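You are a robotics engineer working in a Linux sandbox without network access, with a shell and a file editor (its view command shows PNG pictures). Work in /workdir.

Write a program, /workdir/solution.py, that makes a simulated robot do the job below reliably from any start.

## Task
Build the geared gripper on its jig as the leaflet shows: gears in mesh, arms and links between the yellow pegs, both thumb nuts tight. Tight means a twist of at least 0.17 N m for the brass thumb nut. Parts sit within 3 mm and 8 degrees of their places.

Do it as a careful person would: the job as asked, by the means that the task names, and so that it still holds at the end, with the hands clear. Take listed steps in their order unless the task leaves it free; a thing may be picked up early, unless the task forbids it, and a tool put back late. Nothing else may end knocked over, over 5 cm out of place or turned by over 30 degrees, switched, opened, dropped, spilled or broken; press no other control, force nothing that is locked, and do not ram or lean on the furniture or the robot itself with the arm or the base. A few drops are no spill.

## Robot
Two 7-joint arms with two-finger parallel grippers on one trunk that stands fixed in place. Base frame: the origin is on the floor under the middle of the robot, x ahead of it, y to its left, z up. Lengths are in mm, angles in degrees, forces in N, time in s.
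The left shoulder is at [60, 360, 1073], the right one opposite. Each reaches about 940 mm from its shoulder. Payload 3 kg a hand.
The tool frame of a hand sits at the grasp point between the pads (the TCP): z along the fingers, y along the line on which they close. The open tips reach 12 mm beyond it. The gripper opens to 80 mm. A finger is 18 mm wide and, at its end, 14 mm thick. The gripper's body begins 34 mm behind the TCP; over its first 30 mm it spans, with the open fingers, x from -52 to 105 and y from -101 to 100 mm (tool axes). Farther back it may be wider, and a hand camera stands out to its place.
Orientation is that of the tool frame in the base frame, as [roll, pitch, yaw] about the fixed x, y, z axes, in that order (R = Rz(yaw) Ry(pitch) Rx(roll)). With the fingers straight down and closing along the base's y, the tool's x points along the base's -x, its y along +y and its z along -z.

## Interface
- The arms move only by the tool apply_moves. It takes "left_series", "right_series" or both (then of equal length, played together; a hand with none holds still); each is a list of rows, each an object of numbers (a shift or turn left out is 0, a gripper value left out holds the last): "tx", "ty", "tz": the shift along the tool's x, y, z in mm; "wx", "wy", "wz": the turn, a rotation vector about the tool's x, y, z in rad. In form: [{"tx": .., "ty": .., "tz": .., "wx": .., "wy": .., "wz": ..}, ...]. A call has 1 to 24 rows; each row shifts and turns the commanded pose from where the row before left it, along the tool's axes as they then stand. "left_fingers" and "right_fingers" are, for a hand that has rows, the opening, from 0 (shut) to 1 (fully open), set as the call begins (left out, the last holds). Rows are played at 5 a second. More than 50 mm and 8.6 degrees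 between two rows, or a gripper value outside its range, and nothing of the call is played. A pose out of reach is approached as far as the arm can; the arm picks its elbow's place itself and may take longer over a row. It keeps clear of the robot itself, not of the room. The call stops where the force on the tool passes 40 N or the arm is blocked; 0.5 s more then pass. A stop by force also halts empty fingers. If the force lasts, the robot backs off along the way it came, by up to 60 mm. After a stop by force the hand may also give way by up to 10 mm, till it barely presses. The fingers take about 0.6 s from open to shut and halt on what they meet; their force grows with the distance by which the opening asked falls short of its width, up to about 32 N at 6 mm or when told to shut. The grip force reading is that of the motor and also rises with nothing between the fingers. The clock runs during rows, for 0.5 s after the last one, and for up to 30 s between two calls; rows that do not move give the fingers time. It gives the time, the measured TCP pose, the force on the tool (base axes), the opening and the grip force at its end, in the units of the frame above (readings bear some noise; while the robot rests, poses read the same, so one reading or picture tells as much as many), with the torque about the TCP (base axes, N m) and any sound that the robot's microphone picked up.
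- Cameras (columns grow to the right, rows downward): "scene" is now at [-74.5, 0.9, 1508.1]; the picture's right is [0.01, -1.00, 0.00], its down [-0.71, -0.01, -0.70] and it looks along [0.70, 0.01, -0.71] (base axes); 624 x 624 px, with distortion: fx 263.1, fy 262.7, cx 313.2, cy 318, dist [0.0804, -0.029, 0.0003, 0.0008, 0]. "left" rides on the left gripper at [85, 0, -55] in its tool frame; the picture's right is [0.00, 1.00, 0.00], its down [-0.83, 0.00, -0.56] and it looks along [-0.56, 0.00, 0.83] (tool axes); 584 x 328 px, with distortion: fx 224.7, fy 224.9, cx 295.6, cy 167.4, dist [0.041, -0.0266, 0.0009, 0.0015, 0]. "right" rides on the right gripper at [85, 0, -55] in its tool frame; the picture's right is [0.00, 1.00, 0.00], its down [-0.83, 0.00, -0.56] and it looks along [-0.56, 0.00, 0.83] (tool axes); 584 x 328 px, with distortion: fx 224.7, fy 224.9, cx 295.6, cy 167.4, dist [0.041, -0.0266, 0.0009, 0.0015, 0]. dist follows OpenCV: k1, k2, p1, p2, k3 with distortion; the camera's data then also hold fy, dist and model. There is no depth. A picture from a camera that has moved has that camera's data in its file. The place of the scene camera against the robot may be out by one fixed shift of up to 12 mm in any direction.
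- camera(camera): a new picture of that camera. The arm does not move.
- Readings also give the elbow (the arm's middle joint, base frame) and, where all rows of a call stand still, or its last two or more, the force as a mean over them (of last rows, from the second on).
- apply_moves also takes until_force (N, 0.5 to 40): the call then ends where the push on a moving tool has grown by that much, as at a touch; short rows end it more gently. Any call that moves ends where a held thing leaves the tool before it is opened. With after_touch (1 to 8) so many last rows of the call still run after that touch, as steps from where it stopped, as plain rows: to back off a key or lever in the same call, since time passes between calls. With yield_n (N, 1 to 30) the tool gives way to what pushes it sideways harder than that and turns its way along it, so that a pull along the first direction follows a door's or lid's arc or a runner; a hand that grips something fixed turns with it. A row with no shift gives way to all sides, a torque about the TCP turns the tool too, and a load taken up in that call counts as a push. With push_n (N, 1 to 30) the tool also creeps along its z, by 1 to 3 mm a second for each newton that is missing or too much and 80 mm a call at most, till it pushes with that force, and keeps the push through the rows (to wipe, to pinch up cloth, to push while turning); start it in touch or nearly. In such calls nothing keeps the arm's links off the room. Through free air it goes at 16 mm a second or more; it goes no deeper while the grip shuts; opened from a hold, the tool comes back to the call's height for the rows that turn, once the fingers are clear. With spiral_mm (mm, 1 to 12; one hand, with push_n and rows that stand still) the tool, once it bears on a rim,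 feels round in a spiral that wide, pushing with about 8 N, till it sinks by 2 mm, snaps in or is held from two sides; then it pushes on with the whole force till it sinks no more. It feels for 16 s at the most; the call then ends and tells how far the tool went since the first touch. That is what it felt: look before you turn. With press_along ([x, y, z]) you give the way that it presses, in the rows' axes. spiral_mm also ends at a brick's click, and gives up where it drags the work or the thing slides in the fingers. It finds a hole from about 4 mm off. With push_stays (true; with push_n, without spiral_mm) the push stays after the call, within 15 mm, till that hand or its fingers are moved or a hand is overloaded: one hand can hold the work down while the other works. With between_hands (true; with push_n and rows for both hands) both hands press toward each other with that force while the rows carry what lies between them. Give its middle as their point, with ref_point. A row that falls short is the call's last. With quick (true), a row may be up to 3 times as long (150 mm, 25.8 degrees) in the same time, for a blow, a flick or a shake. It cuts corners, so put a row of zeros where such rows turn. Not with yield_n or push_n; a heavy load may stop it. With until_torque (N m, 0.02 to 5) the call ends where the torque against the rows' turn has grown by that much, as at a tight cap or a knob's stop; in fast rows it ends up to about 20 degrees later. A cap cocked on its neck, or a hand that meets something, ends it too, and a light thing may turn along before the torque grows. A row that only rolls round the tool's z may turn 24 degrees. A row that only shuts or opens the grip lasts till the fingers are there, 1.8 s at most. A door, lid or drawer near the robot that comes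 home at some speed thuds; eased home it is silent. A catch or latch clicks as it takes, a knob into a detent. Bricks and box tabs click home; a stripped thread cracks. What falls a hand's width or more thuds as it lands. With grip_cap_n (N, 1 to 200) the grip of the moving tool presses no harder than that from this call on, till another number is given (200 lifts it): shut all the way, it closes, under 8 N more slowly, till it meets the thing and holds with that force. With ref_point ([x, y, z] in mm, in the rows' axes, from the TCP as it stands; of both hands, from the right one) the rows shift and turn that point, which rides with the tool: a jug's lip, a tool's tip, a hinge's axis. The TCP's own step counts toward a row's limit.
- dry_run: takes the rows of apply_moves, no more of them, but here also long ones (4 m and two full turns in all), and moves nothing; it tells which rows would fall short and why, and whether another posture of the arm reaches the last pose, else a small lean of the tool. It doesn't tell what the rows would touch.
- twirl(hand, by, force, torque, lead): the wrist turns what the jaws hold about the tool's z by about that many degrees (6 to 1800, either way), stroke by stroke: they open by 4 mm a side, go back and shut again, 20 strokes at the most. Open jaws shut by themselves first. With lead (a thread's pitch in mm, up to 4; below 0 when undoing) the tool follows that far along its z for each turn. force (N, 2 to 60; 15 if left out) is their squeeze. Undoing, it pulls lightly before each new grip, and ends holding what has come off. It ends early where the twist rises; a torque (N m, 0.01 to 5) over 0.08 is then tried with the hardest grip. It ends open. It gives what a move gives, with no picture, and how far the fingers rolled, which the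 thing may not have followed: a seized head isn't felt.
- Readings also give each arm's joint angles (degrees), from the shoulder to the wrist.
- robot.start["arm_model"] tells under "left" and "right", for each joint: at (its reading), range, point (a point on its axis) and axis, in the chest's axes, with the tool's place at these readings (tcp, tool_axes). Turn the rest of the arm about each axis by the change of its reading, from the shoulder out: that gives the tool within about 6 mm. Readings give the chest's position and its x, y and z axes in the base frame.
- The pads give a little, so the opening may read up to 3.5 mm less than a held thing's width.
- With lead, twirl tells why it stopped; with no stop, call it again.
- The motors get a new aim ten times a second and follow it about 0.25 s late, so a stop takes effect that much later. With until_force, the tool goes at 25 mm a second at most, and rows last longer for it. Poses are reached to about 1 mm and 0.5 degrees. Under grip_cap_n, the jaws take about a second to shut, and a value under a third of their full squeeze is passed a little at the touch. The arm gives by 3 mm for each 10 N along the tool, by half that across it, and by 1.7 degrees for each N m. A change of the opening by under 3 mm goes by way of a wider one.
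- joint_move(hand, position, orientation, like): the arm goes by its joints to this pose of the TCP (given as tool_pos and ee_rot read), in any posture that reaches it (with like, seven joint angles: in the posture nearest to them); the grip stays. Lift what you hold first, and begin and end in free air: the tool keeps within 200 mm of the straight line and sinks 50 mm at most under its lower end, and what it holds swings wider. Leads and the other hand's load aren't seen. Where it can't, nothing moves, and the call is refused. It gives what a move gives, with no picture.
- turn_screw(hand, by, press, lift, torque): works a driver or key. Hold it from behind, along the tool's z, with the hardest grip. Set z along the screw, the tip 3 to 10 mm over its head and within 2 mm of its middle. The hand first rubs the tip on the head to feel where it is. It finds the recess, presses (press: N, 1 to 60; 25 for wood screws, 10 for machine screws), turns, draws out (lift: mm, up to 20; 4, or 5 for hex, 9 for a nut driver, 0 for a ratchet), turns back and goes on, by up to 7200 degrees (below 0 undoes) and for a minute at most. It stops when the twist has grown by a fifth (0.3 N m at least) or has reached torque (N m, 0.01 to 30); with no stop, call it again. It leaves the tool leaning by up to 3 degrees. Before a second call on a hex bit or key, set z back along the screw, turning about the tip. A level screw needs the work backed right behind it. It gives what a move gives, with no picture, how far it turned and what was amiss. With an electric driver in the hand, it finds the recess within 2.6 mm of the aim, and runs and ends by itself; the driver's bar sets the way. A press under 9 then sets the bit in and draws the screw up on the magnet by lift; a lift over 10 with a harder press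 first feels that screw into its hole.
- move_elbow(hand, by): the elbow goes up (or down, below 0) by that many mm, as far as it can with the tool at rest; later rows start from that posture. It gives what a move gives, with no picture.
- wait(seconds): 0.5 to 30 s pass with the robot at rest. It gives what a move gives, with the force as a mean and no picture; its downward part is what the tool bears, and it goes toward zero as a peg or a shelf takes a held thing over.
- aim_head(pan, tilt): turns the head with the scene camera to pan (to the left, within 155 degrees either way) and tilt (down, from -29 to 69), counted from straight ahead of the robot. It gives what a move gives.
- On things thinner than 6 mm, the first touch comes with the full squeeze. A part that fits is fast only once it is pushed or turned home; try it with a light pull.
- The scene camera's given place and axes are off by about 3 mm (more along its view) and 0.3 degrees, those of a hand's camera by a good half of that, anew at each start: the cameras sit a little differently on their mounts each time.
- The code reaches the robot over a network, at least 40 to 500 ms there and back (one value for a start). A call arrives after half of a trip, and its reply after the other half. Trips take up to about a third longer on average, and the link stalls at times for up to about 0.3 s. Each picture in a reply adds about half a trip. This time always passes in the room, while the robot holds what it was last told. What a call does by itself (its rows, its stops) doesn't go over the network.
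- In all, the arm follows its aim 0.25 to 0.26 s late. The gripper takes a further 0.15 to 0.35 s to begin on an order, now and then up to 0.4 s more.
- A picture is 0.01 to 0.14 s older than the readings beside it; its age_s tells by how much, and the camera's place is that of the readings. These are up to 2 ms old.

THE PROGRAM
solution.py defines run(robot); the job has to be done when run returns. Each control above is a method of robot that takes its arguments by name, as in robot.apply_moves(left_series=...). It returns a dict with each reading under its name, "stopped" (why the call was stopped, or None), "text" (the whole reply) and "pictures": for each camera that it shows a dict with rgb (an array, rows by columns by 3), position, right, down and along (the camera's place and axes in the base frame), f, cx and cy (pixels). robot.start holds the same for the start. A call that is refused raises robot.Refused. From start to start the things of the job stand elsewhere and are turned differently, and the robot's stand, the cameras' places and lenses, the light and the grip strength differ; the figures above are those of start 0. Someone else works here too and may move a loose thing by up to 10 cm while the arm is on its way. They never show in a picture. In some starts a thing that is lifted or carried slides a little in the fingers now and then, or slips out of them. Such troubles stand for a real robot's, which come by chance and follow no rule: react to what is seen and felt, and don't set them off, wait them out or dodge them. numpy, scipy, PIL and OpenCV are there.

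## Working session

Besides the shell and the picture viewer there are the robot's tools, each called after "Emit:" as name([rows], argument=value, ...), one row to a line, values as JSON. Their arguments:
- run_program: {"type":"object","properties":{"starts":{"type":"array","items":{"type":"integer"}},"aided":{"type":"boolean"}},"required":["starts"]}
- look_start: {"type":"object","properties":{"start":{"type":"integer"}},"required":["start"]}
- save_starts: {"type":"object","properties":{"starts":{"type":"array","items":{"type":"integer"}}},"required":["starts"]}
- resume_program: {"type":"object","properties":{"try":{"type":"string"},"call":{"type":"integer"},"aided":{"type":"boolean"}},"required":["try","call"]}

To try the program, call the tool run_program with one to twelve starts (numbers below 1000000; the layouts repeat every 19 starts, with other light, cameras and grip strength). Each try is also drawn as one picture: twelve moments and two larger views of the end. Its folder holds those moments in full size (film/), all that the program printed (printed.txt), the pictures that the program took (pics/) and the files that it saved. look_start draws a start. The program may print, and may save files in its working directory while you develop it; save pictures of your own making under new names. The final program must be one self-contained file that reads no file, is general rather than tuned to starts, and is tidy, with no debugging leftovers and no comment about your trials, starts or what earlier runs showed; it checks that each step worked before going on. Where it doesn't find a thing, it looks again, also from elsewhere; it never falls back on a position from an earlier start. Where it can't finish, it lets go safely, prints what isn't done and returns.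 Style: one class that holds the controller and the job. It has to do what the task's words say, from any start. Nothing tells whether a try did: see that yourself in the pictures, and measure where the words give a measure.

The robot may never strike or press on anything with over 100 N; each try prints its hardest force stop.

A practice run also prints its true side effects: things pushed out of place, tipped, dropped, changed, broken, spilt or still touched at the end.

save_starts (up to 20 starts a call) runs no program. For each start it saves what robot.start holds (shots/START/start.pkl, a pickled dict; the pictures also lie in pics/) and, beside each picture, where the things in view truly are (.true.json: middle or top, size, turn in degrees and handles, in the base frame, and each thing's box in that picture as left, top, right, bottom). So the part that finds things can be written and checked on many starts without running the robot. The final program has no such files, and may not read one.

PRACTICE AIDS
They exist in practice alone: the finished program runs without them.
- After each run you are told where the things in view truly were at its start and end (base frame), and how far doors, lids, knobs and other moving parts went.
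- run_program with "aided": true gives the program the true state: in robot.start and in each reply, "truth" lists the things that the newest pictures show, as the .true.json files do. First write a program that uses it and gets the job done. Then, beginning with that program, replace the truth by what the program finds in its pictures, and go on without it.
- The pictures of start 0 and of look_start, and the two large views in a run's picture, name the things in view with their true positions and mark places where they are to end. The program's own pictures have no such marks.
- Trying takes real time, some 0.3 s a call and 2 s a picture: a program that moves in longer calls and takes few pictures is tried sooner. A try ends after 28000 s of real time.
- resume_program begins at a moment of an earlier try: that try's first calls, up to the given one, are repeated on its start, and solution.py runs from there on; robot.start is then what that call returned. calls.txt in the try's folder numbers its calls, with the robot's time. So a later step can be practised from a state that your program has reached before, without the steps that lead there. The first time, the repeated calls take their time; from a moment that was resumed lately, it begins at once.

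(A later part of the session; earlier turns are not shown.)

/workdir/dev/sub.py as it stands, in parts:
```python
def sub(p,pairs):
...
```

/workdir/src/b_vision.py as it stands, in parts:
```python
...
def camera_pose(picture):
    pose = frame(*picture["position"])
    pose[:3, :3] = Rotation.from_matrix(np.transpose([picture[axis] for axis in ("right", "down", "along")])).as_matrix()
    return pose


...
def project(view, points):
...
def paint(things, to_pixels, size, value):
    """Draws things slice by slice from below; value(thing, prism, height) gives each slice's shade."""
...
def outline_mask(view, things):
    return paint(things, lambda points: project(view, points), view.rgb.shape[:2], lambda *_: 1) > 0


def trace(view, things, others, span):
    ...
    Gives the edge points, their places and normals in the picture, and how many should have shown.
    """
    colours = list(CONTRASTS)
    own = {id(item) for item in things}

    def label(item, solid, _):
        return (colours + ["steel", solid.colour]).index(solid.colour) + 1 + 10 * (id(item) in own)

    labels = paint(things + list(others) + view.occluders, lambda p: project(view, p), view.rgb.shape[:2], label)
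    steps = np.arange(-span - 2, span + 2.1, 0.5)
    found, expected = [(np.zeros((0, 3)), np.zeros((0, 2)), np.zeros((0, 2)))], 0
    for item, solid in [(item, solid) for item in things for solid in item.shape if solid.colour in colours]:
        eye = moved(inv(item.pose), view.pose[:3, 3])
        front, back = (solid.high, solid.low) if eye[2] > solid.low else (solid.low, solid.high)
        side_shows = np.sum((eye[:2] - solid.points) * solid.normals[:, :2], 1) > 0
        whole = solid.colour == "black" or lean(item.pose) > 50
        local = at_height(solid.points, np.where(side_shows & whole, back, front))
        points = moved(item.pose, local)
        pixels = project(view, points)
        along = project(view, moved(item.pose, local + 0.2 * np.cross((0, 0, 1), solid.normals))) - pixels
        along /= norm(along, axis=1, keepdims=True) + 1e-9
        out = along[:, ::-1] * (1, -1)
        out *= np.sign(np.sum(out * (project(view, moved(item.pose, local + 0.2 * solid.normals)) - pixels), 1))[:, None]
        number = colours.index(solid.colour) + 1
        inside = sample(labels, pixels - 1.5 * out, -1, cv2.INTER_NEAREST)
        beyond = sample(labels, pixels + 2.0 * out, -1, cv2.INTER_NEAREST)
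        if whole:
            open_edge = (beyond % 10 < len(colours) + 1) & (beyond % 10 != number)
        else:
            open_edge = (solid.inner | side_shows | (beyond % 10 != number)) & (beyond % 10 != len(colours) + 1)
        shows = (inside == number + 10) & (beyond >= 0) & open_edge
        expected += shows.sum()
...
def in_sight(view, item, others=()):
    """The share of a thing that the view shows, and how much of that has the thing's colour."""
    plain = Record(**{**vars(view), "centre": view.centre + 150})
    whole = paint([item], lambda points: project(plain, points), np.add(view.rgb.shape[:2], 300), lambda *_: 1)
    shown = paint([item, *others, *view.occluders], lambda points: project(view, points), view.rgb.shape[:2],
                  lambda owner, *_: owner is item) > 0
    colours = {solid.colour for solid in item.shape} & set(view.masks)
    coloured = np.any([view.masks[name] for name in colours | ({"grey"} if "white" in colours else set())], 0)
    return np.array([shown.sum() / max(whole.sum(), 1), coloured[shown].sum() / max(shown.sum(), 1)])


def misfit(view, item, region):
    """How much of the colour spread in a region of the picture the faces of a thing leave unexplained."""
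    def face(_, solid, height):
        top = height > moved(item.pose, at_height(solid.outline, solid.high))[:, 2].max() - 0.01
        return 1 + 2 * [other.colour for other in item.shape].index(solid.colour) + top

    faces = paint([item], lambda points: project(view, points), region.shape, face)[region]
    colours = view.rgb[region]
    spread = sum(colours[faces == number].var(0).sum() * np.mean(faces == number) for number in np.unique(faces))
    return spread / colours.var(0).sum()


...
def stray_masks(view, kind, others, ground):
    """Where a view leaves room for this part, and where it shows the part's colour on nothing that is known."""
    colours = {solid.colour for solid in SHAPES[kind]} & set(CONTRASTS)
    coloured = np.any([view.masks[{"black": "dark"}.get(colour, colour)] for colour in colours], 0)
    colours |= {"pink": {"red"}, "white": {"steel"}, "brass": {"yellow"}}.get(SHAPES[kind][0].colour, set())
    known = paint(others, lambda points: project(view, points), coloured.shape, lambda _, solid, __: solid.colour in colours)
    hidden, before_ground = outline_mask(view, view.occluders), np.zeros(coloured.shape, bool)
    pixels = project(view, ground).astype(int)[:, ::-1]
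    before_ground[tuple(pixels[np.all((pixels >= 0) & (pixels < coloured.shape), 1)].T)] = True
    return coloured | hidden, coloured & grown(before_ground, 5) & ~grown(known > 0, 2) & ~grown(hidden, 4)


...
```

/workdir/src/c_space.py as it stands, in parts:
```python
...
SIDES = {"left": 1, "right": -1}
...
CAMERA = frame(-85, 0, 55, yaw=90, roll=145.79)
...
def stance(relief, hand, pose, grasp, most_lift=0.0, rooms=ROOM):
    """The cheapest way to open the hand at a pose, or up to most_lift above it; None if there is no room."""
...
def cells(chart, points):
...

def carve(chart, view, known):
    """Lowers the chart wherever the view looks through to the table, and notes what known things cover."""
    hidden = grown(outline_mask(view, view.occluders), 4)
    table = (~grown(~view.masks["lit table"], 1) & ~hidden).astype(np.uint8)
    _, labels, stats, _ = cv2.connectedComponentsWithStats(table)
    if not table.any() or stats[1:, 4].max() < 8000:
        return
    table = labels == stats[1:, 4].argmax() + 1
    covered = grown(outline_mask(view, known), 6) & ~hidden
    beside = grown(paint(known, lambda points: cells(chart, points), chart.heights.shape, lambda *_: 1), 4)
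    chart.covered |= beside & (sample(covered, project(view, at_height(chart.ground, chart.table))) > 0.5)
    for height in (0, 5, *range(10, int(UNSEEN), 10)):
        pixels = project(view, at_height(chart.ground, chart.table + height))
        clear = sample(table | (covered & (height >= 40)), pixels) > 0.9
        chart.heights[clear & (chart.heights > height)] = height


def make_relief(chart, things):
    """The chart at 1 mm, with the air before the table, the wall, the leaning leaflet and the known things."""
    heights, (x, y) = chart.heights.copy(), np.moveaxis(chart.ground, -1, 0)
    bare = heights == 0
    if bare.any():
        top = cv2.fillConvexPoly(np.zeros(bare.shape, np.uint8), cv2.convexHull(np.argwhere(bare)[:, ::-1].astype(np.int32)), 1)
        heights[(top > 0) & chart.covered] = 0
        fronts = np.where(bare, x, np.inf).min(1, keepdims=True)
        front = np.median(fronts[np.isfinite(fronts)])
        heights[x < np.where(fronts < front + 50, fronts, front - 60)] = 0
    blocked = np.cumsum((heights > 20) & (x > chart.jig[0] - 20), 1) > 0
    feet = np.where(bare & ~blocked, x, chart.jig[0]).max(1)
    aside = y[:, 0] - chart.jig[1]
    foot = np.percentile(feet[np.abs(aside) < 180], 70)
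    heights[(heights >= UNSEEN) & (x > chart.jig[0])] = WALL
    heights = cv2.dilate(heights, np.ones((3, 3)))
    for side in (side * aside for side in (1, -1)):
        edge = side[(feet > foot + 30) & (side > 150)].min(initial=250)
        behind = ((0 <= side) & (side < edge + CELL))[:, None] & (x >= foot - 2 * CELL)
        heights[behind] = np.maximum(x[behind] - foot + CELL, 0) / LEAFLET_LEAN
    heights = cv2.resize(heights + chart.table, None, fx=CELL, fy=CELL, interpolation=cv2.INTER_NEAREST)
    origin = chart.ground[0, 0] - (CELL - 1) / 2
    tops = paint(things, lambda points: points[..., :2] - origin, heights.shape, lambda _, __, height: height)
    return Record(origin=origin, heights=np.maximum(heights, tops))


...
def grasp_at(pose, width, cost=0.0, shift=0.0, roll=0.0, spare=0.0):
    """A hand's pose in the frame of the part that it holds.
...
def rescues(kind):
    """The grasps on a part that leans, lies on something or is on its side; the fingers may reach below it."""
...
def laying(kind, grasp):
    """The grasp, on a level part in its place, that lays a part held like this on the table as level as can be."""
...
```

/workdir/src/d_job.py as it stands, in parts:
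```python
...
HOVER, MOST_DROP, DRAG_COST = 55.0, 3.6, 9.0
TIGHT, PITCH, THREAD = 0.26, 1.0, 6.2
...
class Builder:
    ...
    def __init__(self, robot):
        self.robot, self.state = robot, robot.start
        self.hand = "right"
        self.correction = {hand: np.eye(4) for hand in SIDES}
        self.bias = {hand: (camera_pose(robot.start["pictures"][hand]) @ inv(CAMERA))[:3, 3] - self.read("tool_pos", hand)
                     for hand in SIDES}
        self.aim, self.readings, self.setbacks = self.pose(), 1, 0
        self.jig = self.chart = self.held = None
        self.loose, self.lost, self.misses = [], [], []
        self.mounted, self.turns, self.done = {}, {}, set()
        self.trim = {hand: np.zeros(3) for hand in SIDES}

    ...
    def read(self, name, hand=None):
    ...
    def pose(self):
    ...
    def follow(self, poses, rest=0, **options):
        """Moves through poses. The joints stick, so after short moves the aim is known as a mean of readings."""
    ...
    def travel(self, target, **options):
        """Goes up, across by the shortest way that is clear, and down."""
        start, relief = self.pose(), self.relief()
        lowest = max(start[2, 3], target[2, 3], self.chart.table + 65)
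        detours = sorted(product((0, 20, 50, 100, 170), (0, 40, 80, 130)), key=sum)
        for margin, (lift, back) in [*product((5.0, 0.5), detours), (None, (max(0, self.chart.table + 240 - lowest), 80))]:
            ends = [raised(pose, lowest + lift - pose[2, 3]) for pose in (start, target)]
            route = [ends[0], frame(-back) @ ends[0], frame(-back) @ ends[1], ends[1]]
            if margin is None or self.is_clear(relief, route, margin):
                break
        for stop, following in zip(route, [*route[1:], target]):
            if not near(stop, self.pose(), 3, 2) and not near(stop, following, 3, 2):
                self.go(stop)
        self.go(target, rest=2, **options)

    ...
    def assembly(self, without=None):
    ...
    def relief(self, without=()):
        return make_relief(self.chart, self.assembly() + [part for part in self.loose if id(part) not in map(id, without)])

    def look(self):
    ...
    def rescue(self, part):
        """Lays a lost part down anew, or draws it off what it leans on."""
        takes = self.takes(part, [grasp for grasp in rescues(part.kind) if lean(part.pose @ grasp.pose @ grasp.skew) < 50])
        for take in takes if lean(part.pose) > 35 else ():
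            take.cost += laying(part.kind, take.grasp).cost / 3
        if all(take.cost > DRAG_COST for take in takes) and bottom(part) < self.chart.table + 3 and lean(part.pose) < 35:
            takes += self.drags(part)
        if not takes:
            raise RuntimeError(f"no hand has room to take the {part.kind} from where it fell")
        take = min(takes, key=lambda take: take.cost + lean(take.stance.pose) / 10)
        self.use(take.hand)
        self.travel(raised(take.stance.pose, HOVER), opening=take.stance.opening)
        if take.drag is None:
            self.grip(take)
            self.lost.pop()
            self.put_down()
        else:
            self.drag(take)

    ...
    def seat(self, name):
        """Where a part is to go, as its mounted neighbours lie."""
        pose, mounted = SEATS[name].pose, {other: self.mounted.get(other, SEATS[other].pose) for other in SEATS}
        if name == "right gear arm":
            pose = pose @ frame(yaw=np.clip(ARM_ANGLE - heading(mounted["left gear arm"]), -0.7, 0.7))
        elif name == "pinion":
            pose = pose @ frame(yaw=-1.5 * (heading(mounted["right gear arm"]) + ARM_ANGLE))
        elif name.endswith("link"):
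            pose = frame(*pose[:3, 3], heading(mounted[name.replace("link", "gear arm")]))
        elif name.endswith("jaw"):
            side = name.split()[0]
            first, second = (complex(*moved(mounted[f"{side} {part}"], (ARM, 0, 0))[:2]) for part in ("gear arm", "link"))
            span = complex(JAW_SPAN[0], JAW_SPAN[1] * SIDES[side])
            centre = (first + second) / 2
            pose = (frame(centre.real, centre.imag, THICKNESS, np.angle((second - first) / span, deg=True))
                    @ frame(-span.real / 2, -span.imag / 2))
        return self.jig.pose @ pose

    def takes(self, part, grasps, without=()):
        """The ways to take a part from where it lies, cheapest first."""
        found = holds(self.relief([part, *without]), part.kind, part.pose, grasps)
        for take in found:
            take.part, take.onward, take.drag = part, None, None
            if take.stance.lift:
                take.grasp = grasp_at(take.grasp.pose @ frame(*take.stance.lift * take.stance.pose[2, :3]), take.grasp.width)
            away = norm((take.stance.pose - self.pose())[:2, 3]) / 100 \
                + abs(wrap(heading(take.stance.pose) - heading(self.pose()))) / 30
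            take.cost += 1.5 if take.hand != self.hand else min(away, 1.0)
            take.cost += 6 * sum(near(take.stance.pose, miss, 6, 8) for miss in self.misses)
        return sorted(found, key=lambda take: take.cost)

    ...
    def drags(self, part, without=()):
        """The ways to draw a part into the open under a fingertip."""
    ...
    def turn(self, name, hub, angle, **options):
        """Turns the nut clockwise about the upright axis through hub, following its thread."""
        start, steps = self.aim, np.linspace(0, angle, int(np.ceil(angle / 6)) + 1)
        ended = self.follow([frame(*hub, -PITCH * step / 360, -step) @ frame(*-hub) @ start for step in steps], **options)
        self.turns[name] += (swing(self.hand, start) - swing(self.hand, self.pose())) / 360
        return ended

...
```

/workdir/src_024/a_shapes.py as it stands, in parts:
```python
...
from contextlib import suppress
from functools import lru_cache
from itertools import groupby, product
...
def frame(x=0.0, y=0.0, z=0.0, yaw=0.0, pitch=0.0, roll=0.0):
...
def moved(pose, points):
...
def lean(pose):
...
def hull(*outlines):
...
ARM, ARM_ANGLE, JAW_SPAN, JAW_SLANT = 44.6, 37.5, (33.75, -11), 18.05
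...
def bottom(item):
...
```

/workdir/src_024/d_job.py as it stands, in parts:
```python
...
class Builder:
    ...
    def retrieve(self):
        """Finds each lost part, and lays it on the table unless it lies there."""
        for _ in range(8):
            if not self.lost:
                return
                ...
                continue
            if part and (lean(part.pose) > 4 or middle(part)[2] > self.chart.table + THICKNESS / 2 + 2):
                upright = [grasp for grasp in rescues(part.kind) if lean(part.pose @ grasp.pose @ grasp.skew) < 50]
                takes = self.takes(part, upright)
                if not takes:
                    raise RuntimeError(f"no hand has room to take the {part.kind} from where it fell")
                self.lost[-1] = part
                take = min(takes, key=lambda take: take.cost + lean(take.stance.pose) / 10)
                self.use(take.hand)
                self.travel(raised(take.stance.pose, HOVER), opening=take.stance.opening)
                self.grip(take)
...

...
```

```bash
cd /workdir/dev; cat > e.py <<'EOF'
from sub import sub
sub('b_vision.py',[
('''    pose = frame(*picture["position"])
    pose[:3, :3] = Rotation.from_matrix(np.transpose([picture[axis] for axis in ("right", "down", "along")])).as_matrix()
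''','''    pose, axes = frame(*picture["position"]), [picture[axis] for axis in ("right", "down", "along")]
    pose[:3, :3] = Rotation.from_matrix(np.transpose(axes)).as_matrix()
'''),
('''        out *= np.sign(np.sum(out * (project(view, moved(item.pose, local + 0.2 * solid.normals)) - pixels), 1))[:, None]
''','''        outward = project(view, moved(item.pose, local + 0.2 * solid.normals)) - pixels
        out *= np.sign(np.sum(out * outward, 1, keepdims=True))
'''),
('''    known = paint(others, lambda points: project(view, points), coloured.shape, lambda _, solid, __: solid.colour in colours)
''','''    known = paint(others, partial(project, view), coloured.shape, lambda _, solid, __: solid.colour in colours)
'''),
('paint(things, lambda points: project(view, points), view.rgb.shape[:2], lambda *_: 1)','paint(things, partial(project, view), view.rgb.shape[:2], lambda *_: 1)'),
('view.occluders, lambda p: project(view, p), view','view.occluders, partial(project, view), view'),
('paint([item], lambda points: project(plain, points), np','paint([item], partial(project, plain), np'),
('*view.occluders], lambda points: project(view, points), view','*view.occluders], partial(project, view), view'),
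('paint([item], lambda points: project(view, points), region','paint([item], partial(project, view), region'),
])
sub('a_shapes.py',[('import lru_cache','import lru_cache, partial')])
sub('c_space.py',[
('''        top = cv2.fillConvexPoly(np.zeros(bare.shape, np.uint8), cv2.convexHull(np.argwhere(bare)[:, ::-1].astype(np.int32)), 1)
''','''        top = cv2.fillConvexPoly(np.zeros(bare.shape, np.uint8), hull(np.argwhere(bare)[:, ::-1]).astype(np.int32), 1)
'''),
('paint(known, lambda points: cells(chart, points), chart','paint(known, partial(cells, chart), chart'),
])
sub('d_job.py',[
('''        self.bias = {hand: (camera_pose(robot.start["pictures"][hand]) @ inv(CAMERA))[:3, 3] - self.read("tool_pos", hand)
                     for hand in SIDES}
''','''        hands = {hand: camera_pose(robot.start["pictures"][hand]) @ inv(CAMERA) for hand in SIDES}
        self.bias = {hand: pose[:3, 3] - self.read("tool_pos", hand) for hand, pose in hands.items()}
'''),
('''        for margin, (lift, back) in [*product((5.0, 0.5), detours), (None, (max(0, self.chart.table + 240 - lowest), 80))]:
''','''        over_all = max(0, self.chart.table + 240 - lowest), 80
        for margin, (lift, back) in [*product((5.0, 0.5), detours), (None, over_all)]:
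'''),
('''        return make_relief(self.chart, self.assembly() + [part for part in self.loose if id(part) not in map(id, without)])
''','''        parts = [part for part in self.loose if id(part) not in map(id, without)]
        return make_relief(self.chart, self.assembly() + parts)
'''),
('''        takes = self.takes(part, [grasp for grasp in rescues(part.kind) if lean(part.pose @ grasp.pose @ grasp.skew) < 50])
        for take in takes if lean(part.pose) > 35 else ():
            take.cost += laying(part.kind, take.grasp).cost / 3
        if all(take.cost > DRAG_COST for take in takes) and bottom(part) < self.chart.table + 3 and lean(part.pose) < 35:
            takes += self.drags(part)
''','''        upright = [grasp for grasp in rescues(part.kind) if lean(part.pose @ grasp.pose @ grasp.skew) < 50]
        takes = self.takes(part, upright)
        if lean(part.pose) > 35:
            for take in takes:
                take.cost += laying(part.kind, take.grasp).cost / 3
        elif all(take.cost > DRAG_COST for take in takes) and bottom(part) < self.chart.table + 3:
            takes += self.drags(part)
'''),
('''            first, second = (complex(*moved(mounted[f"{side} {part}"], (ARM, 0, 0))[:2]) for part in ("gear arm", "link"))
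''','''            first, second = (complex(*moved(mounted[f"{side} {part}"], (ARM, 0, 0))[:2])
                             for part in ("gear arm", "link"))
'''),
('''                take.grasp = grasp_at(take.grasp.pose @ frame(*take.stance.lift * take.stance.pose[2, :3]), take.grasp.width)
''','''                lift = frame(*take.stance.lift * take.stance.pose[2, :3])
                take.grasp = grasp_at(take.grasp.pose @ lift, take.grasp.width)
'''),
('''        ended = self.follow([frame(*hub, -PITCH * step / 360, -step) @ frame(*-hub) @ start for step in steps], **options)
''','''        poses = [frame(*hub, -PITCH * step / 360, -step) @ frame(*-hub) @ start for step in steps]
        ended = self.follow(poses, **options)
'''),
])
EOF
python e.py; cd ..; awk 'length>120{print FILENAME":"FNR": "length": "$0}' src/*.py; dev/mk.sh; cat dev/pl.py; cd dev; python pl.py 2>&1 | tail -25
```

```text
1779 solution.py
from load import *
import json,copy
NAMES=('gear arm','straight link','left jaw','right jaw','drive pinion','cover plate','brass thumb nut')
def layout(i):
    th={}
    for c in ['scene','left','right']:
        for t in json.load(open(f'/workdir/shots/{i}/pics/000_{c}.true.json'))['things']: th[(t['name'],tuple(t['centre']))]=t
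    T=list(th.values()); g=lambda n:[t['centre'] for t in T if t['name']==n]
    J=g('gripper jig')[0][:2] if g('gripper jig') else np.add(g('ink pad')[0][:2],(67,440))
    return np.array(J,float),[tpose(t) for t in T if t['name'] in NAMES]
B0=builder('015_start9'); rechart(B0,'015_start9'); J0=np.array([667.,40])
def make(J,parts):
    b=Builder.__new__(Builder); d=J-J0; b.chart=copy.deepcopy(B0.chart); b.chart.ground=b.chart.ground+d; b.chart.jig=b.chart.jig+(*d,0); b.chart.table=740.
    b.jig=thing('jig',frame(J[0]-35,J[1],757.8)); b.mounted={}; b.loose=parts; b.held=None; b.misses=[]; b.lost=[]; b.hand='right'; b.aim=frame(*J,900); b.pose=lambda:b.aim; b.seek=lambda k:None
    return b
def sim(b):
    out=[]
    for name in SEATS:
        if not any(p.kind==SEATS[name].kind for p in b.loose): b.mounted[name]=SEATS[name].pose; out.append('?'); continue
        tag=''
        for k in range(5):
            t0=time.process_time()
            try: take=b.plan(name)
            except RuntimeError as e:
                P=[p for p in b.loose if p.kind==SEATS[name].kind]
                tag+=f'FAIL[{e} {[(middle(p)[:2].round().tolist(),round(heading(p.pose))) for p in P]}]'; b.loose.remove(P[0]); break
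            dt=time.process_time()-t0
            if dt>8: tag+='(%.0fs)'%dt
            b.hand=take.hand; b.aim=take.stance.pose; b.loose=[p for p in b.loose if p is not take.part]
            tag+=take.hand[0]+'%.0f'%take.cost
            if take.onward is not None:
                d=inv(take.part.pose@take.grasp.pose)@take.stance.pose; e=Rotation.from_matrix(take.stance.pose[:3,:3]).as_euler('xyz',degrees=True)
                tag+='{%s w%.0f o%.0f p%.0f r%.0f}'%(take.part.kind,take.grasp.width,take.stance.opening,e[1],e[0])
            if take.onward is None:
                if take.part.kind=='nut': tag+='s%d'%len(b.strokes(name))
                break
            if take.drag is not None:
                b.loose.append(thing(take.part.kind,take.drag@take.part.pose)); tag+='DRAG%s'%take.drag[:2,3].round(); continue
            sp=b.free_spot(take.part,take.hand,take.grasp,take.onward) or b.free_spot(take.part,take.hand,take.grasp,())
            if not sp: tag+='NOSPOT'; break
            b.loose.append(thing(take.part.kind,sp.pose@inv(take.grasp.pose))); tag+='>'
        else: tag+='LOOP'
        b.mounted[name]=SEATS[name].pose; out.append(tag)
    return out
if __name__=='__main__':
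    from multiprocessing import Pool
    def one(i):
        J,P=layout(i); return f'{i} {J} '+' '.join(sim(make(J,P)))
    with Pool(2) as p:
        for r in p.imap(one,[int(a) for a in sys.argv[1:]] or range(19)): print(r,flush=True)
0 [717. -60.] r3 l5 r2 r2 r2 r1 r7 l5 l1s29 l2s29
1 [667.  40.] r3 l4 l1 l2 r2 r1 r6{right jaw w13 o28 p0 r-10}>r2 l5 l1s29 l4{nut w25 o60 p0 r0}>l1s29
2 [667.  40.] r3 l4 r4 r2 r2 r2 r1{right jaw w13 o25 p0 r0}>r1 l2 l1s29 l4s29
3 [717. -60.] r3 r3 r6{pinion w12 o20 p-15 r-0}>r1 r2 r3 r1 r4{right jaw w13 o26 p0 r-5}>r1 l2 l1s29 l1s29
4 [767.  90.] l4 l1{gear arm w13 o25 p0 r0}>l3 r4 l2 l4{link w13 o19 p0 r0}>l5 r2{left jaw w13 o25 p0 r0}>l2 r5{right jaw w22 o34 p15 r-0}>l2 l8 l1s29 l10{nut w80 o80 p0 r0}DRAG[-101.  -27.]l1s29
5 [667. -10.] r3 l2{gear arm w45 o57 p0 r0}>l3 r5 r2 r2 r1 r9{right jaw w22 o56 p0 r5}>r1{right jaw w22 o34 p0 r-5}>r1 l2 l1s29 l31{nut w80 o80 p15 r-5}DRAG[-110.    0.]l1s29
6 [667. -10.] r3 l4 l1 l2 r5{link w13 o55 p0 r0}>r2 r1 r1{right jaw w13 o25 p0 r0}>r1 l2 l1s29 l2s29
7 [717. -10.] r3 l4 l1 l2 r2 r10{left jaw w80 o80 p0 r0}DRAG[14. 53.]r1 r1{right jaw w15 o27 p0 r0}>l2 l4 l1s29 l11{nut w25 o54 p15 r0}>l1s29
8 [667. -10.] r3 l4 l1 l2 l2 r2{left jaw w13 o25 p0 r0}>l2 r3{right jaw w22 o30 p0 r0}>r1 l4 l1s29 l1s29
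9 [667.  40.] r3 l4 r12{pinion w12 o80 p0 r5}>r1 r2 r8{link w13 o17 p0 r0}>r2 r4{left jaw w22 o35 p0 r-5}>r1{left jaw w22 o34 p0 r-5}>r1 r1{right jaw w22 o34 p0 r0}>r1 l6 l1s29 l7{nut w25 o80 p0 r0}>l1s29
10 [717. -60.] r3 l5 r4 r2 r2 l2 r6 r4 l2s29 l1s29
11 [717. -10.] l4 l3 l1 l2 r5{link w13 o55 p0 r0}>r2 r1 r8 l4 l1s29 l1s29
12 [667. -10.] r3 l4 r4{right jaw w13 o19 p0 r0}>r13{pinion w80 o80 p0 r0}DRAG[-70.   0.]r0 r2 r2 l2 r6 l2 l1s29 l1s29
13 [717. -60.] r3 l5 r2{pinion w12 o24 p0 r0}>r1 r2 r2 r1 r1{right jaw w13 o25 p0 r0}>r1 l11{cover w59 o80 p-15 r0}>l1 l1s29 l7{nut w25 o80 p0 r0}>l1s29
14 [667. -60.] r3 r3 l8 r2 r2 r1 r7 l2 l1s29 l7{nut w25 o37 p-15 r0}>l1s29
15 [667. -10.] r3 l4 l1 l2 l2 l1 r2{right jaw w13 o25 p0 r0}>r1 l2 l1s29 l1s29
16 [667. -60.] r3 r3 r8 r2 r2 r1 r5{right jaw w13 o25 p-15 r0}>r1 r2 l2s29 l4{nut w25 o37 p-15 r0}>l1s29
17 [667. -60.] r3 r3 r1 r2 r2 r1{left jaw w13 o25 p0 r0}>r1 r7 r1 l2s29 l1s29
18 [667. -10.] r3 l4 l1 l2 l2 r2{left jaw w13 o25 p0 r0}>l2 l6{right jaw w22 o36 p0 r10}>l1 l1 l1s29 l6{nut w25 o33 p15 r-0}>l1s29
```

Emit:
run_program(starts=[19,20,22,24,25,26,27,28])

```text
start 19: the program ran to its end; ended at 1461 s after 865 calls; force stops 0; side effects: none; picture: runs/026_start19/film.png
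truly, at the start (base frame, mm): gear arm middle [641.0, 86.0, 750.0], turned 166.0 degrees; straight link middle [609.0, -183.0, 750.0], turned -20.0 degrees; left jaw middle [750.0, -207.0, 751.0], turned -81.0 degrees; gear arm middle [631.0, 201.0, 750.0], turned -16.0 degrees; straight link middle [609.0, -244.0, 750.0], turned -12.0 degrees; right jaw middle [712.0, -296.0, 751.0], turned 105.0 degrees; drive pinion middle [617.0, -294.0, 753.0], turned 19.0 degrees; cover plate middle [771.0, 66.0, 744.0], turned -88.0 degrees; brass thumb nut middle [752.0, 198.0, 747.0], turned -175.0 degrees; brass thumb nut middle [789.0, 147.0, 747.0], turned 169.0 degrees; ink pad middle [650.0, -500.0, 808.0], turned -90.0 degrees; blue lead middle [653.0, 345.0, 743.0]; rubber stamp middle [810.0, -490.0, 839.0], turned -90.0 degrees; blue plug middle [742.0, 319.0, 746.0], turned -90.0 degrees; gripper jig middle [717.0, -60.0, 762.0], turned -90.0 degrees; blue plug middle [742.0, 371.0, 746.0], turned -90.0 degrees
truly, at the end (base frame, mm): gear arm middle [692.0, -88.0, 768.0], turned -38.0 degrees; straight link middle [732.0, -36.0, 768.0], turned 38.0 degrees; left jaw middle [754.0, -25.0, 777.0], turned -89.0 degrees; gear arm middle [692.0, -31.0, 768.0], turned 38.0 degrees; straight link middle [732.0, -82.0, 768.0], turned -39.0 degrees; right jaw middle [753.0, -94.0, 777.0], turned -90.0 degrees; drive pinion middle [647.0, -79.0, 771.0], turned 91.0 degrees; cover plate middle [680.0, -60.0, 770.0], turned -90.0 degrees; brass thumb nut middle [702.0, -59.0, 782.0], turned -154.0 degrees; brass thumb nut middle [572.0, -31.0, 753.0], turned 49.0 degrees; ink pad middle [650.0, -500.0, 808.0], turned -90.0 degrees; red lead middle [654.0, 475.0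, 743.0]; test card middle [630.0, -670.0, 800.0], turned -85.0 degrees; blue lead middle [653.0, 345.0, 743.0]; red plug middle [740.0, 449.0, 746.0], turned -90.0 degrees; red plug middle [740.0, 501.0, 746.0], turned -90.0 degrees
front nut: tight with 0.35 N m after 6.1 turns
the nut slipped out of the fingers
the rear nut is not on its seat
the nut slipped out of the fingers
no nut is to be seen
no nut is to be seen
no nut is to be seen
not done: rear nut

start 20: the program ran to its end; ended at 1174 s after 557 calls; force stops 0; side effects: none; picture: runs/026_start20/film.png
truly, at the start (base frame, mm): gear arm middle [585.0, 188.0, 750.0], turned -170.0 degrees; straight link middle [561.0, -62.0, 750.0], turned 4.0 degrees; left jaw middle [712.0, -104.0, 751.0], turned -69.0 degrees; gear arm middle [597.0, 295.0, 750.0], turned 12.0 degrees; straight link middle [599.0, -142.0, 750.0], turned 83.0 degrees; right jaw middle [693.0, -213.0, 751.0], turned -86.0 degrees; drive pinion middle [622.0, -76.0, 753.0], turned 180.0 degrees; cover plate middle [722.0, 169.0, 744.0], turned -85.0 degrees; brass thumb nut middle [686.0, 283.0, 747.0], turned 177.0 degrees; brass thumb nut middle [746.0, 268.0, 747.0], turned -153.0 degrees; blue lead middle [603.0, 445.0, 743.0]; ink pad middle [600.0, -400.0, 808.0], turned -90.0 degrees; blue plug middle [692.0, 419.0, 746.0], turned -90.0 degrees; blue plug middle [692.0, 471.0, 746.0], turned -90.0 degrees; rubber stamp middle [760.0, -390.0, 839.0], turned -90.0 degrees; red plug middle [690.0, 549.0, 746.0], turned -90.0 degrees
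truly, at the end (base frame, mm): gear arm middle [640.0, 67.0, 768.0], turned 37.0 degrees; straight link middle [680.0, 61.0, 768.0], turned 38.0 degrees; left jaw middle [702.0, 73.0, 777.0], turned -89.0 degrees; gear arm middle [641.0, 10.0, 768.0], turned -36.0 degrees; straight link middle [681.0, 17.0, 768.0], turned -36.0 degrees; right jaw middle [704.0, 5.0, 777.0], turned -89.0 degrees; drive pinion middle [596.0, 18.0, 771.0], turned -178.0 degrees; cover plate middle [628.0, 39.0, 770.0], turned -90.0 degrees; brass thumb nut middle [650.0, 39.0, 782.0], turned -136.0 degrees; brass thumb nut middle [596.0, 52.0, 782.0], turned -65.0 degrees; ink pad middle [600.0, -400.0, 808.0], turned -90.0 degrees; test card middle [580.0, -570.0, 800.0], turned -85.0 degrees; blue lead middle [603.0, 445.0, 743.0]; red lead middle [604.0, 575.0, 743.0]; blue plug middle [692.0, 471.0, 746.0], turned -90.0 degrees; blue plug middle [692.0, 419.0, 746.0], turned -90.0 degrees
the link slipped out of the fingers
front nut: tight with 0.32 N m after 6.1 turns
rear nut: tight with 0.30 N m after 6.1 turns
the gripper is built

start 22: the program ran to its end; ended at 851 s after 505 calls; force stops 0; side effects: none; picture: runs/026_start22/film.png
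truly, at the start (base frame, mm): gear arm middle [644.0, 65.0, 750.0], turned -1.0 degrees; straight link middle [655.0, -167.0, 750.0], turned 22.0 degrees; left jaw middle [753.0, -177.0, 751.0], turned -83.0 degrees; gear arm middle [633.0, 138.0, 750.0], turned -162.0 degrees; straight link middle [619.0, -264.0, 750.0], turned -16.0 degrees; right jaw middle [727.0, -281.0, 751.0], turned -107.0 degrees; drive pinion middle [713.0, -346.0, 753.0], turned 84.0 degrees; cover plate middle [630.0, 251.0, 744.0], turned 162.0 degrees; brass thumb nut middle [736.0, 128.0, 747.0], turned 140.0 degrees; brass thumb nut middle [727.0, 72.0, 747.0], turned 159.0 degrees; blue lead middle [653.0, 345.0, 743.0]; blue plug middle [742.0, 319.0, 746.0], turned -90.0 degrees; blue plug middle [742.0, 371.0, 746.0], turned -90.0 degrees; gripper jig middle [717.0, -60.0, 762.0], turned -90.0 degrees; red lead middle [654.0, 475.0, 743.0]; red plug middle [740.0, 449.0, 746.0], turned -90.0 degrees
truly, at the end (base frame, mm): gear arm middle [692.0, -88.0, 768.0], turned -37.0 degrees; straight link middle [733.0, -82.0, 768.0], turned -37.0 degrees; left jaw middle [755.0, -25.0, 777.0], turned -89.0 degrees; gear arm middle [693.0, -31.0, 768.0], turned 37.0 degrees; right jaw middle [754.0, -94.0, 777.0], turned -91.0 degrees; drive pinion middle [648.0, -80.0, 771.0], turned -179.0 degrees; cover plate middle [680.0, -60.0, 770.0], turned -90.0 degrees; brass thumb nut middle [648.0, -46.0, 782.0], turned -158.0 degrees; brass thumb nut middle [702.0, -60.0, 782.0], turned -139.0 degrees; ink pad middle [650.0, -500.0, 808.0], turned -90.0 degrees; red lead middle [654.0, 475.0, 743.0]; test card middle [630.0, -670.0, 800.0], turned -85.0 degrees; blue lead middle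 [653.0, 345.0, 743.0]; red plug middle [740.0, 449.0, 746.0], turned -90.0 degrees; red plug middle [740.0, 501.0, 746.0], turned -90.0 degrees; blue plug middle [742.0, 371.0, 746.0], turned -90.0 degrees
front nut: tight with 0.26 N m after 6.1 turns
rear nut: tight with 0.30 N m after 6.3 turns
the gripper is built

start 24: the program ran to its end; ended at 1036 s after 535 calls; force stops 0; side effects: none; picture: runs/026_start24/film.png
truly, at the start (base frame, mm): gear arm middle [588.0, 123.0, 750.0], turned 8.0 degrees; straight link middle [599.0, -107.0, 750.0], turned -16.0 degrees; left jaw middle [722.0, -180.0, 751.0], turned -87.0 degrees; gear arm middle [708.0, 241.0, 750.0], turned -27.0 degrees; straight link middle [576.0, -178.0, 750.0], turned 6.0 degrees; right jaw middle [722.0, -287.0, 751.0], turned -98.0 degrees; drive pinion middle [637.0, -264.0, 753.0], turned 57.0 degrees; cover plate middle [728.0, 145.0, 744.0], turned -97.0 degrees; brass thumb nut middle [629.0, 271.0, 747.0], turned 95.0 degrees; brass thumb nut middle [839.0, 243.0, 747.0], turned -106.0 degrees; ink pad middle [600.0, -450.0, 808.0], turned -90.0 degrees; rubber stamp middle [760.0, -440.0, 839.0], turned -90.0 degrees; blue lead middle [603.0, 395.0, 743.0]; blue plug middle [692.0, 369.0, 746.0], turned -90.0 degrees; gripper jig middle [667.0, -10.0, 762.0], turned -90.0 degrees; blue plug middle [692.0, 421.0, 746.0], turned -90.0 degrees
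truly, at the end (base frame, mm): gear arm middle [642.0, 19.0, 768.0], turned 38.0 degrees; straight link middle [683.0, 13.0, 768.0], turned 38.0 degrees; left jaw middle [704.0, 24.0, 777.0], turned -90.0 degrees; gear arm middle [642.0, -38.0, 768.0], turned -38.0 degrees; straight link middle [683.0, -32.0, 768.0], turned -38.0 degrees; right jaw middle [705.0, -43.0, 777.0], turned -90.0 degrees; drive pinion middle [597.0, -30.0, 771.0], turned 136.0 degrees; cover plate middle [630.0, -9.0, 770.0], turned -90.0 degrees; brass thumb nut middle [652.0, -9.0, 782.0], turned 149.0 degrees; brass thumb nut middle [598.0, 5.0, 782.0], turned 8.0 degrees; ink pad middle [600.0, -450.0, 808.0], turned -90.0 degrees; test card middle [580.0, -620.0, 800.0], turned -85.0 degrees; red lead middle [604.0, 525.0, 743.0]; blue lead middle [603.0, 395.0, 743.0]; red plug middle [690.0, 499.0, 746.0], turned -90.0 degrees; blue plug middle [692.0, 421.0, 746.0], turned -90.0 degrees
the gear arm slipped out of the fingers
front nut: tight with 0.32 N m after 6.1 turns
rear nut: tight with 0.26 N m after 6.1 turns
the gripper is built

start 25: the program ran to its end; ended at 930 s after 541 calls; force stops 0; side effects: none; picture: runs/026_start25/film.png
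truly, at the start (base frame, mm): gear arm middle [573.0, 119.0, 750.0], turned -12.0 degrees; straight link middle [599.0, -137.0, 750.0], turned 0.0 degrees; left jaw middle [715.0, -129.0, 751.0], turned -96.0 degrees; gear arm middle [560.0, 229.0, 750.0], turned 83.0 degrees; straight link middle [619.0, -232.0, 750.0], turned 14.0 degrees; right jaw middle [719.0, -235.0, 751.0], turned 57.0 degrees; drive pinion middle [553.0, -199.0, 753.0], turned 29.0 degrees; cover plate middle [713.0, 141.0, 744.0], turned -78.0 degrees; brass thumb nut middle [695.0, 234.0, 747.0], turned 90.0 degrees; brass thumb nut middle [765.0, 245.0, 747.0], turned 152.0 degrees; gripper leaflet middle [838.0, -10.0, 889.0], turned -90.0 degrees; gripper jig middle [667.0, -10.0, 762.0], turned -90.0 degrees; blue plug middle [692.0, 369.0, 746.0], turned -90.0 degrees; ink pad middle [600.0, -450.0, 808.0], turned -90.0 degrees; blue lead middle [603.0, 395.0, 743.0]; blue plug middle [692.0, 421.0, 746.0], turned -90.0 degrees
truly, at the end (base frame, mm): gear arm middle [643.0, 19.0, 768.0], turned 37.0 degrees; straight link middle [683.0, 13.0, 768.0], turned 36.0 degrees; left jaw middle [705.0, 24.0, 777.0], turned -91.0 degrees; gear arm middle [642.0, -39.0, 768.0], turned -39.0 degrees; straight link middle [682.0, -33.0, 768.0], turned -39.0 degrees; right jaw middle [703.0, -45.0, 777.0], turned -90.0 degrees; drive pinion middle [598.0, -30.0, 771.0], turned 50.0 degrees; cover plate middle [630.0, -11.0, 770.0], turned -90.0 degrees; brass thumb nut middle [652.0, -10.0, 782.0], turned 116.0 degrees; brass thumb nut middle [598.0, 4.0, 782.0], turned 106.0 degrees; ink pad middle [600.0, -450.0, 808.0], turned -90.0 degrees; test card middle [580.0, -620.0, 800.0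], turned -85.0 degrees; red lead middle [604.0, 525.0, 743.0]; blue lead middle [603.0, 395.0, 743.0]; red plug middle [690.0, 499.0, 746.0], turned -90.0 degrees; blue plug middle [692.0, 421.0, 746.0], turned -90.0 degrees
front nut: tight with 0.35 N m after 6.1 turns
rear nut: tight with 0.29 N m after 6.1 turns
the gripper is built

start 26: the program ran to its end; ended at 1573 s after 1234 calls; force stops 0; side effects: none; picture: runs/026_start26/film.png
truly, at the start (base frame, mm): gear arm middle [616.0, 137.0, 750.0], turned 10.0 degrees; straight link middle [662.0, -134.0, 750.0], turned 5.0 degrees; left jaw middle [644.0, -273.0, 751.0], turned 113.0 degrees; gear arm middle [648.0, 270.0, 750.0], turned 23.0 degrees; straight link middle [631.0, -190.0, 750.0], turned -162.0 degrees; right jaw middle [769.0, -159.0, 751.0], turned 53.0 degrees; drive pinion middle [583.0, -35.0, 753.0], turned 118.0 degrees; cover plate middle [767.0, 122.0, 744.0], turned -76.0 degrees; brass thumb nut middle [757.0, 226.0, 747.0], turned 169.0 degrees; brass thumb nut middle [833.0, 235.0, 747.0], turned 175.0 degrees; ink pad middle [650.0, -450.0, 808.0], turned -90.0 degrees; blue lead middle [653.0, 395.0, 743.0]; blue plug middle [742.0, 369.0, 746.0], turned -90.0 degrees; gripper jig middle [717.0, -10.0, 762.0], turned -90.0 degrees; blue plug middle [742.0, 421.0, 746.0], turned -90.0 degrees; gripper leaflet middle [888.0, -10.0, 889.0], turned -90.0 degrees
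truly, at the end (base frame, mm): gear arm middle [692.0, 20.0, 768.0], turned 38.0 degrees; straight link middle [732.0, -32.0, 768.0], turned -38.0 degrees; left jaw middle [753.0, 25.0, 777.0], turned -91.0 degrees; gear arm middle [691.0, -38.0, 768.0], turned -38.0 degrees; straight link middle [732.0, 13.0, 768.0], turned 38.0 degrees; right jaw middle [753.0, -44.0, 777.0], turned -91.0 degrees; drive pinion middle [647.0, -29.0, 771.0], turned 138.0 degrees; cover plate middle [679.0, -9.0, 770.0], turned -90.0 degrees; brass thumb nut middle [701.0, -9.0, 782.0], turned -161.0 degrees; brass thumb nut middle [647.0, 5.0, 782.0], turned 126.0 degrees; ink pad middle [650.0, -450.0, 808.0], turned -90.0 degrees; test card middle [630.0, -620.0, 800.0], turned -85.0 degrees; red lead middle [654.0, 525.0, 743.0]; blue lead middle [653.0, 395.0, 743.0]; red plug middle [740.0, 499.0, 746.0], turned -90.0 degrees; blue plug middle [742.0, 421.0, 746.0], turned -90.0 degrees
front nut: tight with 0.27 N m after 6.6 turns
the rear nut does not get tight
the rear nut does not get tight
rear nut: tight with 0.26 N m after 9.7 turns
the gripper is built

start 27: the program ran to its end; ended at 1337 s after 860 calls; force stops 0; side effects: none; picture: runs/026_start27/film.png
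truly, at the start (base frame, mm): gear arm middle [587.0, 97.0, 750.0], turned -2.0 degrees; straight link middle [619.0, -122.0, 750.0], turned 12.0 degrees; left jaw middle [716.0, -179.0, 751.0], turned 75.0 degrees; gear arm middle [608.0, 215.0, 750.0], turned 15.0 degrees; straight link middle [565.0, -204.0, 750.0], turned -27.0 degrees; right jaw middle [662.0, -262.0, 751.0], turned -72.0 degrees; drive pinion middle [541.0, -101.0, 753.0], turned 100.0 degrees; cover plate middle [715.0, 122.0, 744.0], turned -73.0 degrees; brass thumb nut middle [704.0, 215.0, 747.0], turned 16.0 degrees; brass thumb nut middle [764.0, 255.0, 747.0], turned -179.0 degrees; ink pad middle [600.0, -450.0, 808.0], turned -90.0 degrees; blue plug middle [692.0, 369.0, 746.0], turned -90.0 degrees; blue lead middle [603.0, 395.0, 743.0]; blue plug middle [692.0, 421.0, 746.0], turned -90.0 degrees; rubber stamp middle [760.0, -440.0, 839.0], turned -90.0 degrees; gripper leaflet middle [842.0, 9.0, 889.0], turned -91.0 degrees
truly, at the end (base frame, mm): gear arm middle [642.0, 20.0, 768.0], turned 37.0 degrees; straight link middle [682.0, 14.0, 768.0], turned 37.0 degrees; left jaw middle [704.0, 25.0, 777.0], turned -90.0 degrees; gear arm middle [641.0, -37.0, 768.0], turned -37.0 degrees; straight link middle [682.0, -31.0, 768.0], turned -37.0 degrees; right jaw middle [704.0, -41.0, 777.0], turned -90.0 degrees; drive pinion middle [597.0, -28.0, 771.0], turned -180.0 degrees; cover plate middle [629.0, -8.0, 770.0], turned -90.0 degrees; brass thumb nut middle [651.0, -8.0, 782.0], turned 22.0 degrees; brass thumb nut middle [597.0, 6.0, 782.0], turned -89.0 degrees; ink pad middle [600.0, -450.0, 808.0], turned -90.0 degrees; test card middle [580.0, -620.0, 800.0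], turned -85.0 degrees; red lead middle [604.0, 525.0, 743.0]; blue lead middle [603.0, 395.0, 743.0]; red plug middle [690.0, 499.0, 746.0], turned -90.0 degrees; blue plug middle [692.0, 421.0, 746.0], turned -90.0 degrees
the left jaw does not stay in sight
the left jaw does not stay in sight
the left jaw slipped out of the fingers
the front nut does not get tight
front nut: tight with 0.26 N m after 7.7 turns
rear nut: tight with 0.27 N m after 6.2 turns
the gripper is built

start 28: the program ran to its end; ended at 1658 s after 1131 calls; force stops 0; side effects: none; picture: runs/026_start28/film.png
truly, at the start (base frame, mm): gear arm middle [565.0, 184.0, 750.0], turned -4.0 degrees; straight link middle [721.0, -49.0, 750.0], turned 3.0 degrees; left jaw middle [706.0, -157.0, 751.0], turned 160.0 degrees; gear arm middle [601.0, 294.0, 750.0], turned -25.0 degrees; straight link middle [636.0, -70.0, 750.0], turned -17.0 degrees; right jaw middle [557.0, -196.0, 751.0], turned -39.0 degrees; drive pinion middle [800.0, -221.0, 753.0], turned -157.0 degrees; cover plate middle [710.0, 157.0, 744.0], turned -84.0 degrees; brass thumb nut middle [707.0, 272.0, 747.0], turned 100.0 degrees; brass thumb nut middle [749.0, 322.0, 747.0], turned -158.0 degrees; blue lead middle [603.0, 445.0, 743.0]; ink pad middle [600.0, -400.0, 808.0], turned -90.0 degrees; gripper jig middle [667.0, 40.0, 762.0], turned -90.0 degrees; blue plug middle [692.0, 419.0, 746.0], turned -90.0 degrees; blue plug middle [692.0, 471.0, 746.0], turned -90.0 degrees; rubber stamp middle [760.0, -390.0, 839.0], turned -90.0 degrees
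truly, at the end (base frame, mm): gear arm middle [642.0, 68.0, 768.0], turned 38.0 degrees; straight link middle [683.0, 17.0, 768.0], turned -37.0 degrees; left jaw middle [704.0, 75.0, 777.0], turned -89.0 degrees; gear arm middle [643.0, 11.0, 768.0], turned -37.0 degrees; straight link middle [683.0, 63.0, 768.0], turned 39.0 degrees; right jaw middle [705.0, 7.0, 777.0], turned -88.0 degrees; drive pinion middle [598.0, 20.0, 771.0], turned -46.0 degrees; cover plate middle [631.0, 39.0, 770.0], turned -90.0 degrees; brass thumb nut middle [652.0, 40.0, 782.0], turned 150.0 degrees; brass thumb nut middle [598.0, 54.0, 782.0], turned 140.0 degrees; ink pad middle [600.0, -400.0, 808.0], turned -90.0 degrees; test card middle [580.0, -570.0, 800.0], turned -85.0 degrees; blue lead middle [603.0, 445.0, 743.0]; red lead middle [604.0, 575.0, 743.0]; blue plug middle [692.0, 471.0, 746.0], turned -90.0 degrees; blue plug middle [692.0, 419.0, 746.0], turned -90.0 degrees
front nut: tight with 0.27 N m after 6.7 turns
the rear nut does not get tight
the rear nut does not get tight
rear nut: tight with 0.26 N m after 9.1 turns
the gripper is built
```

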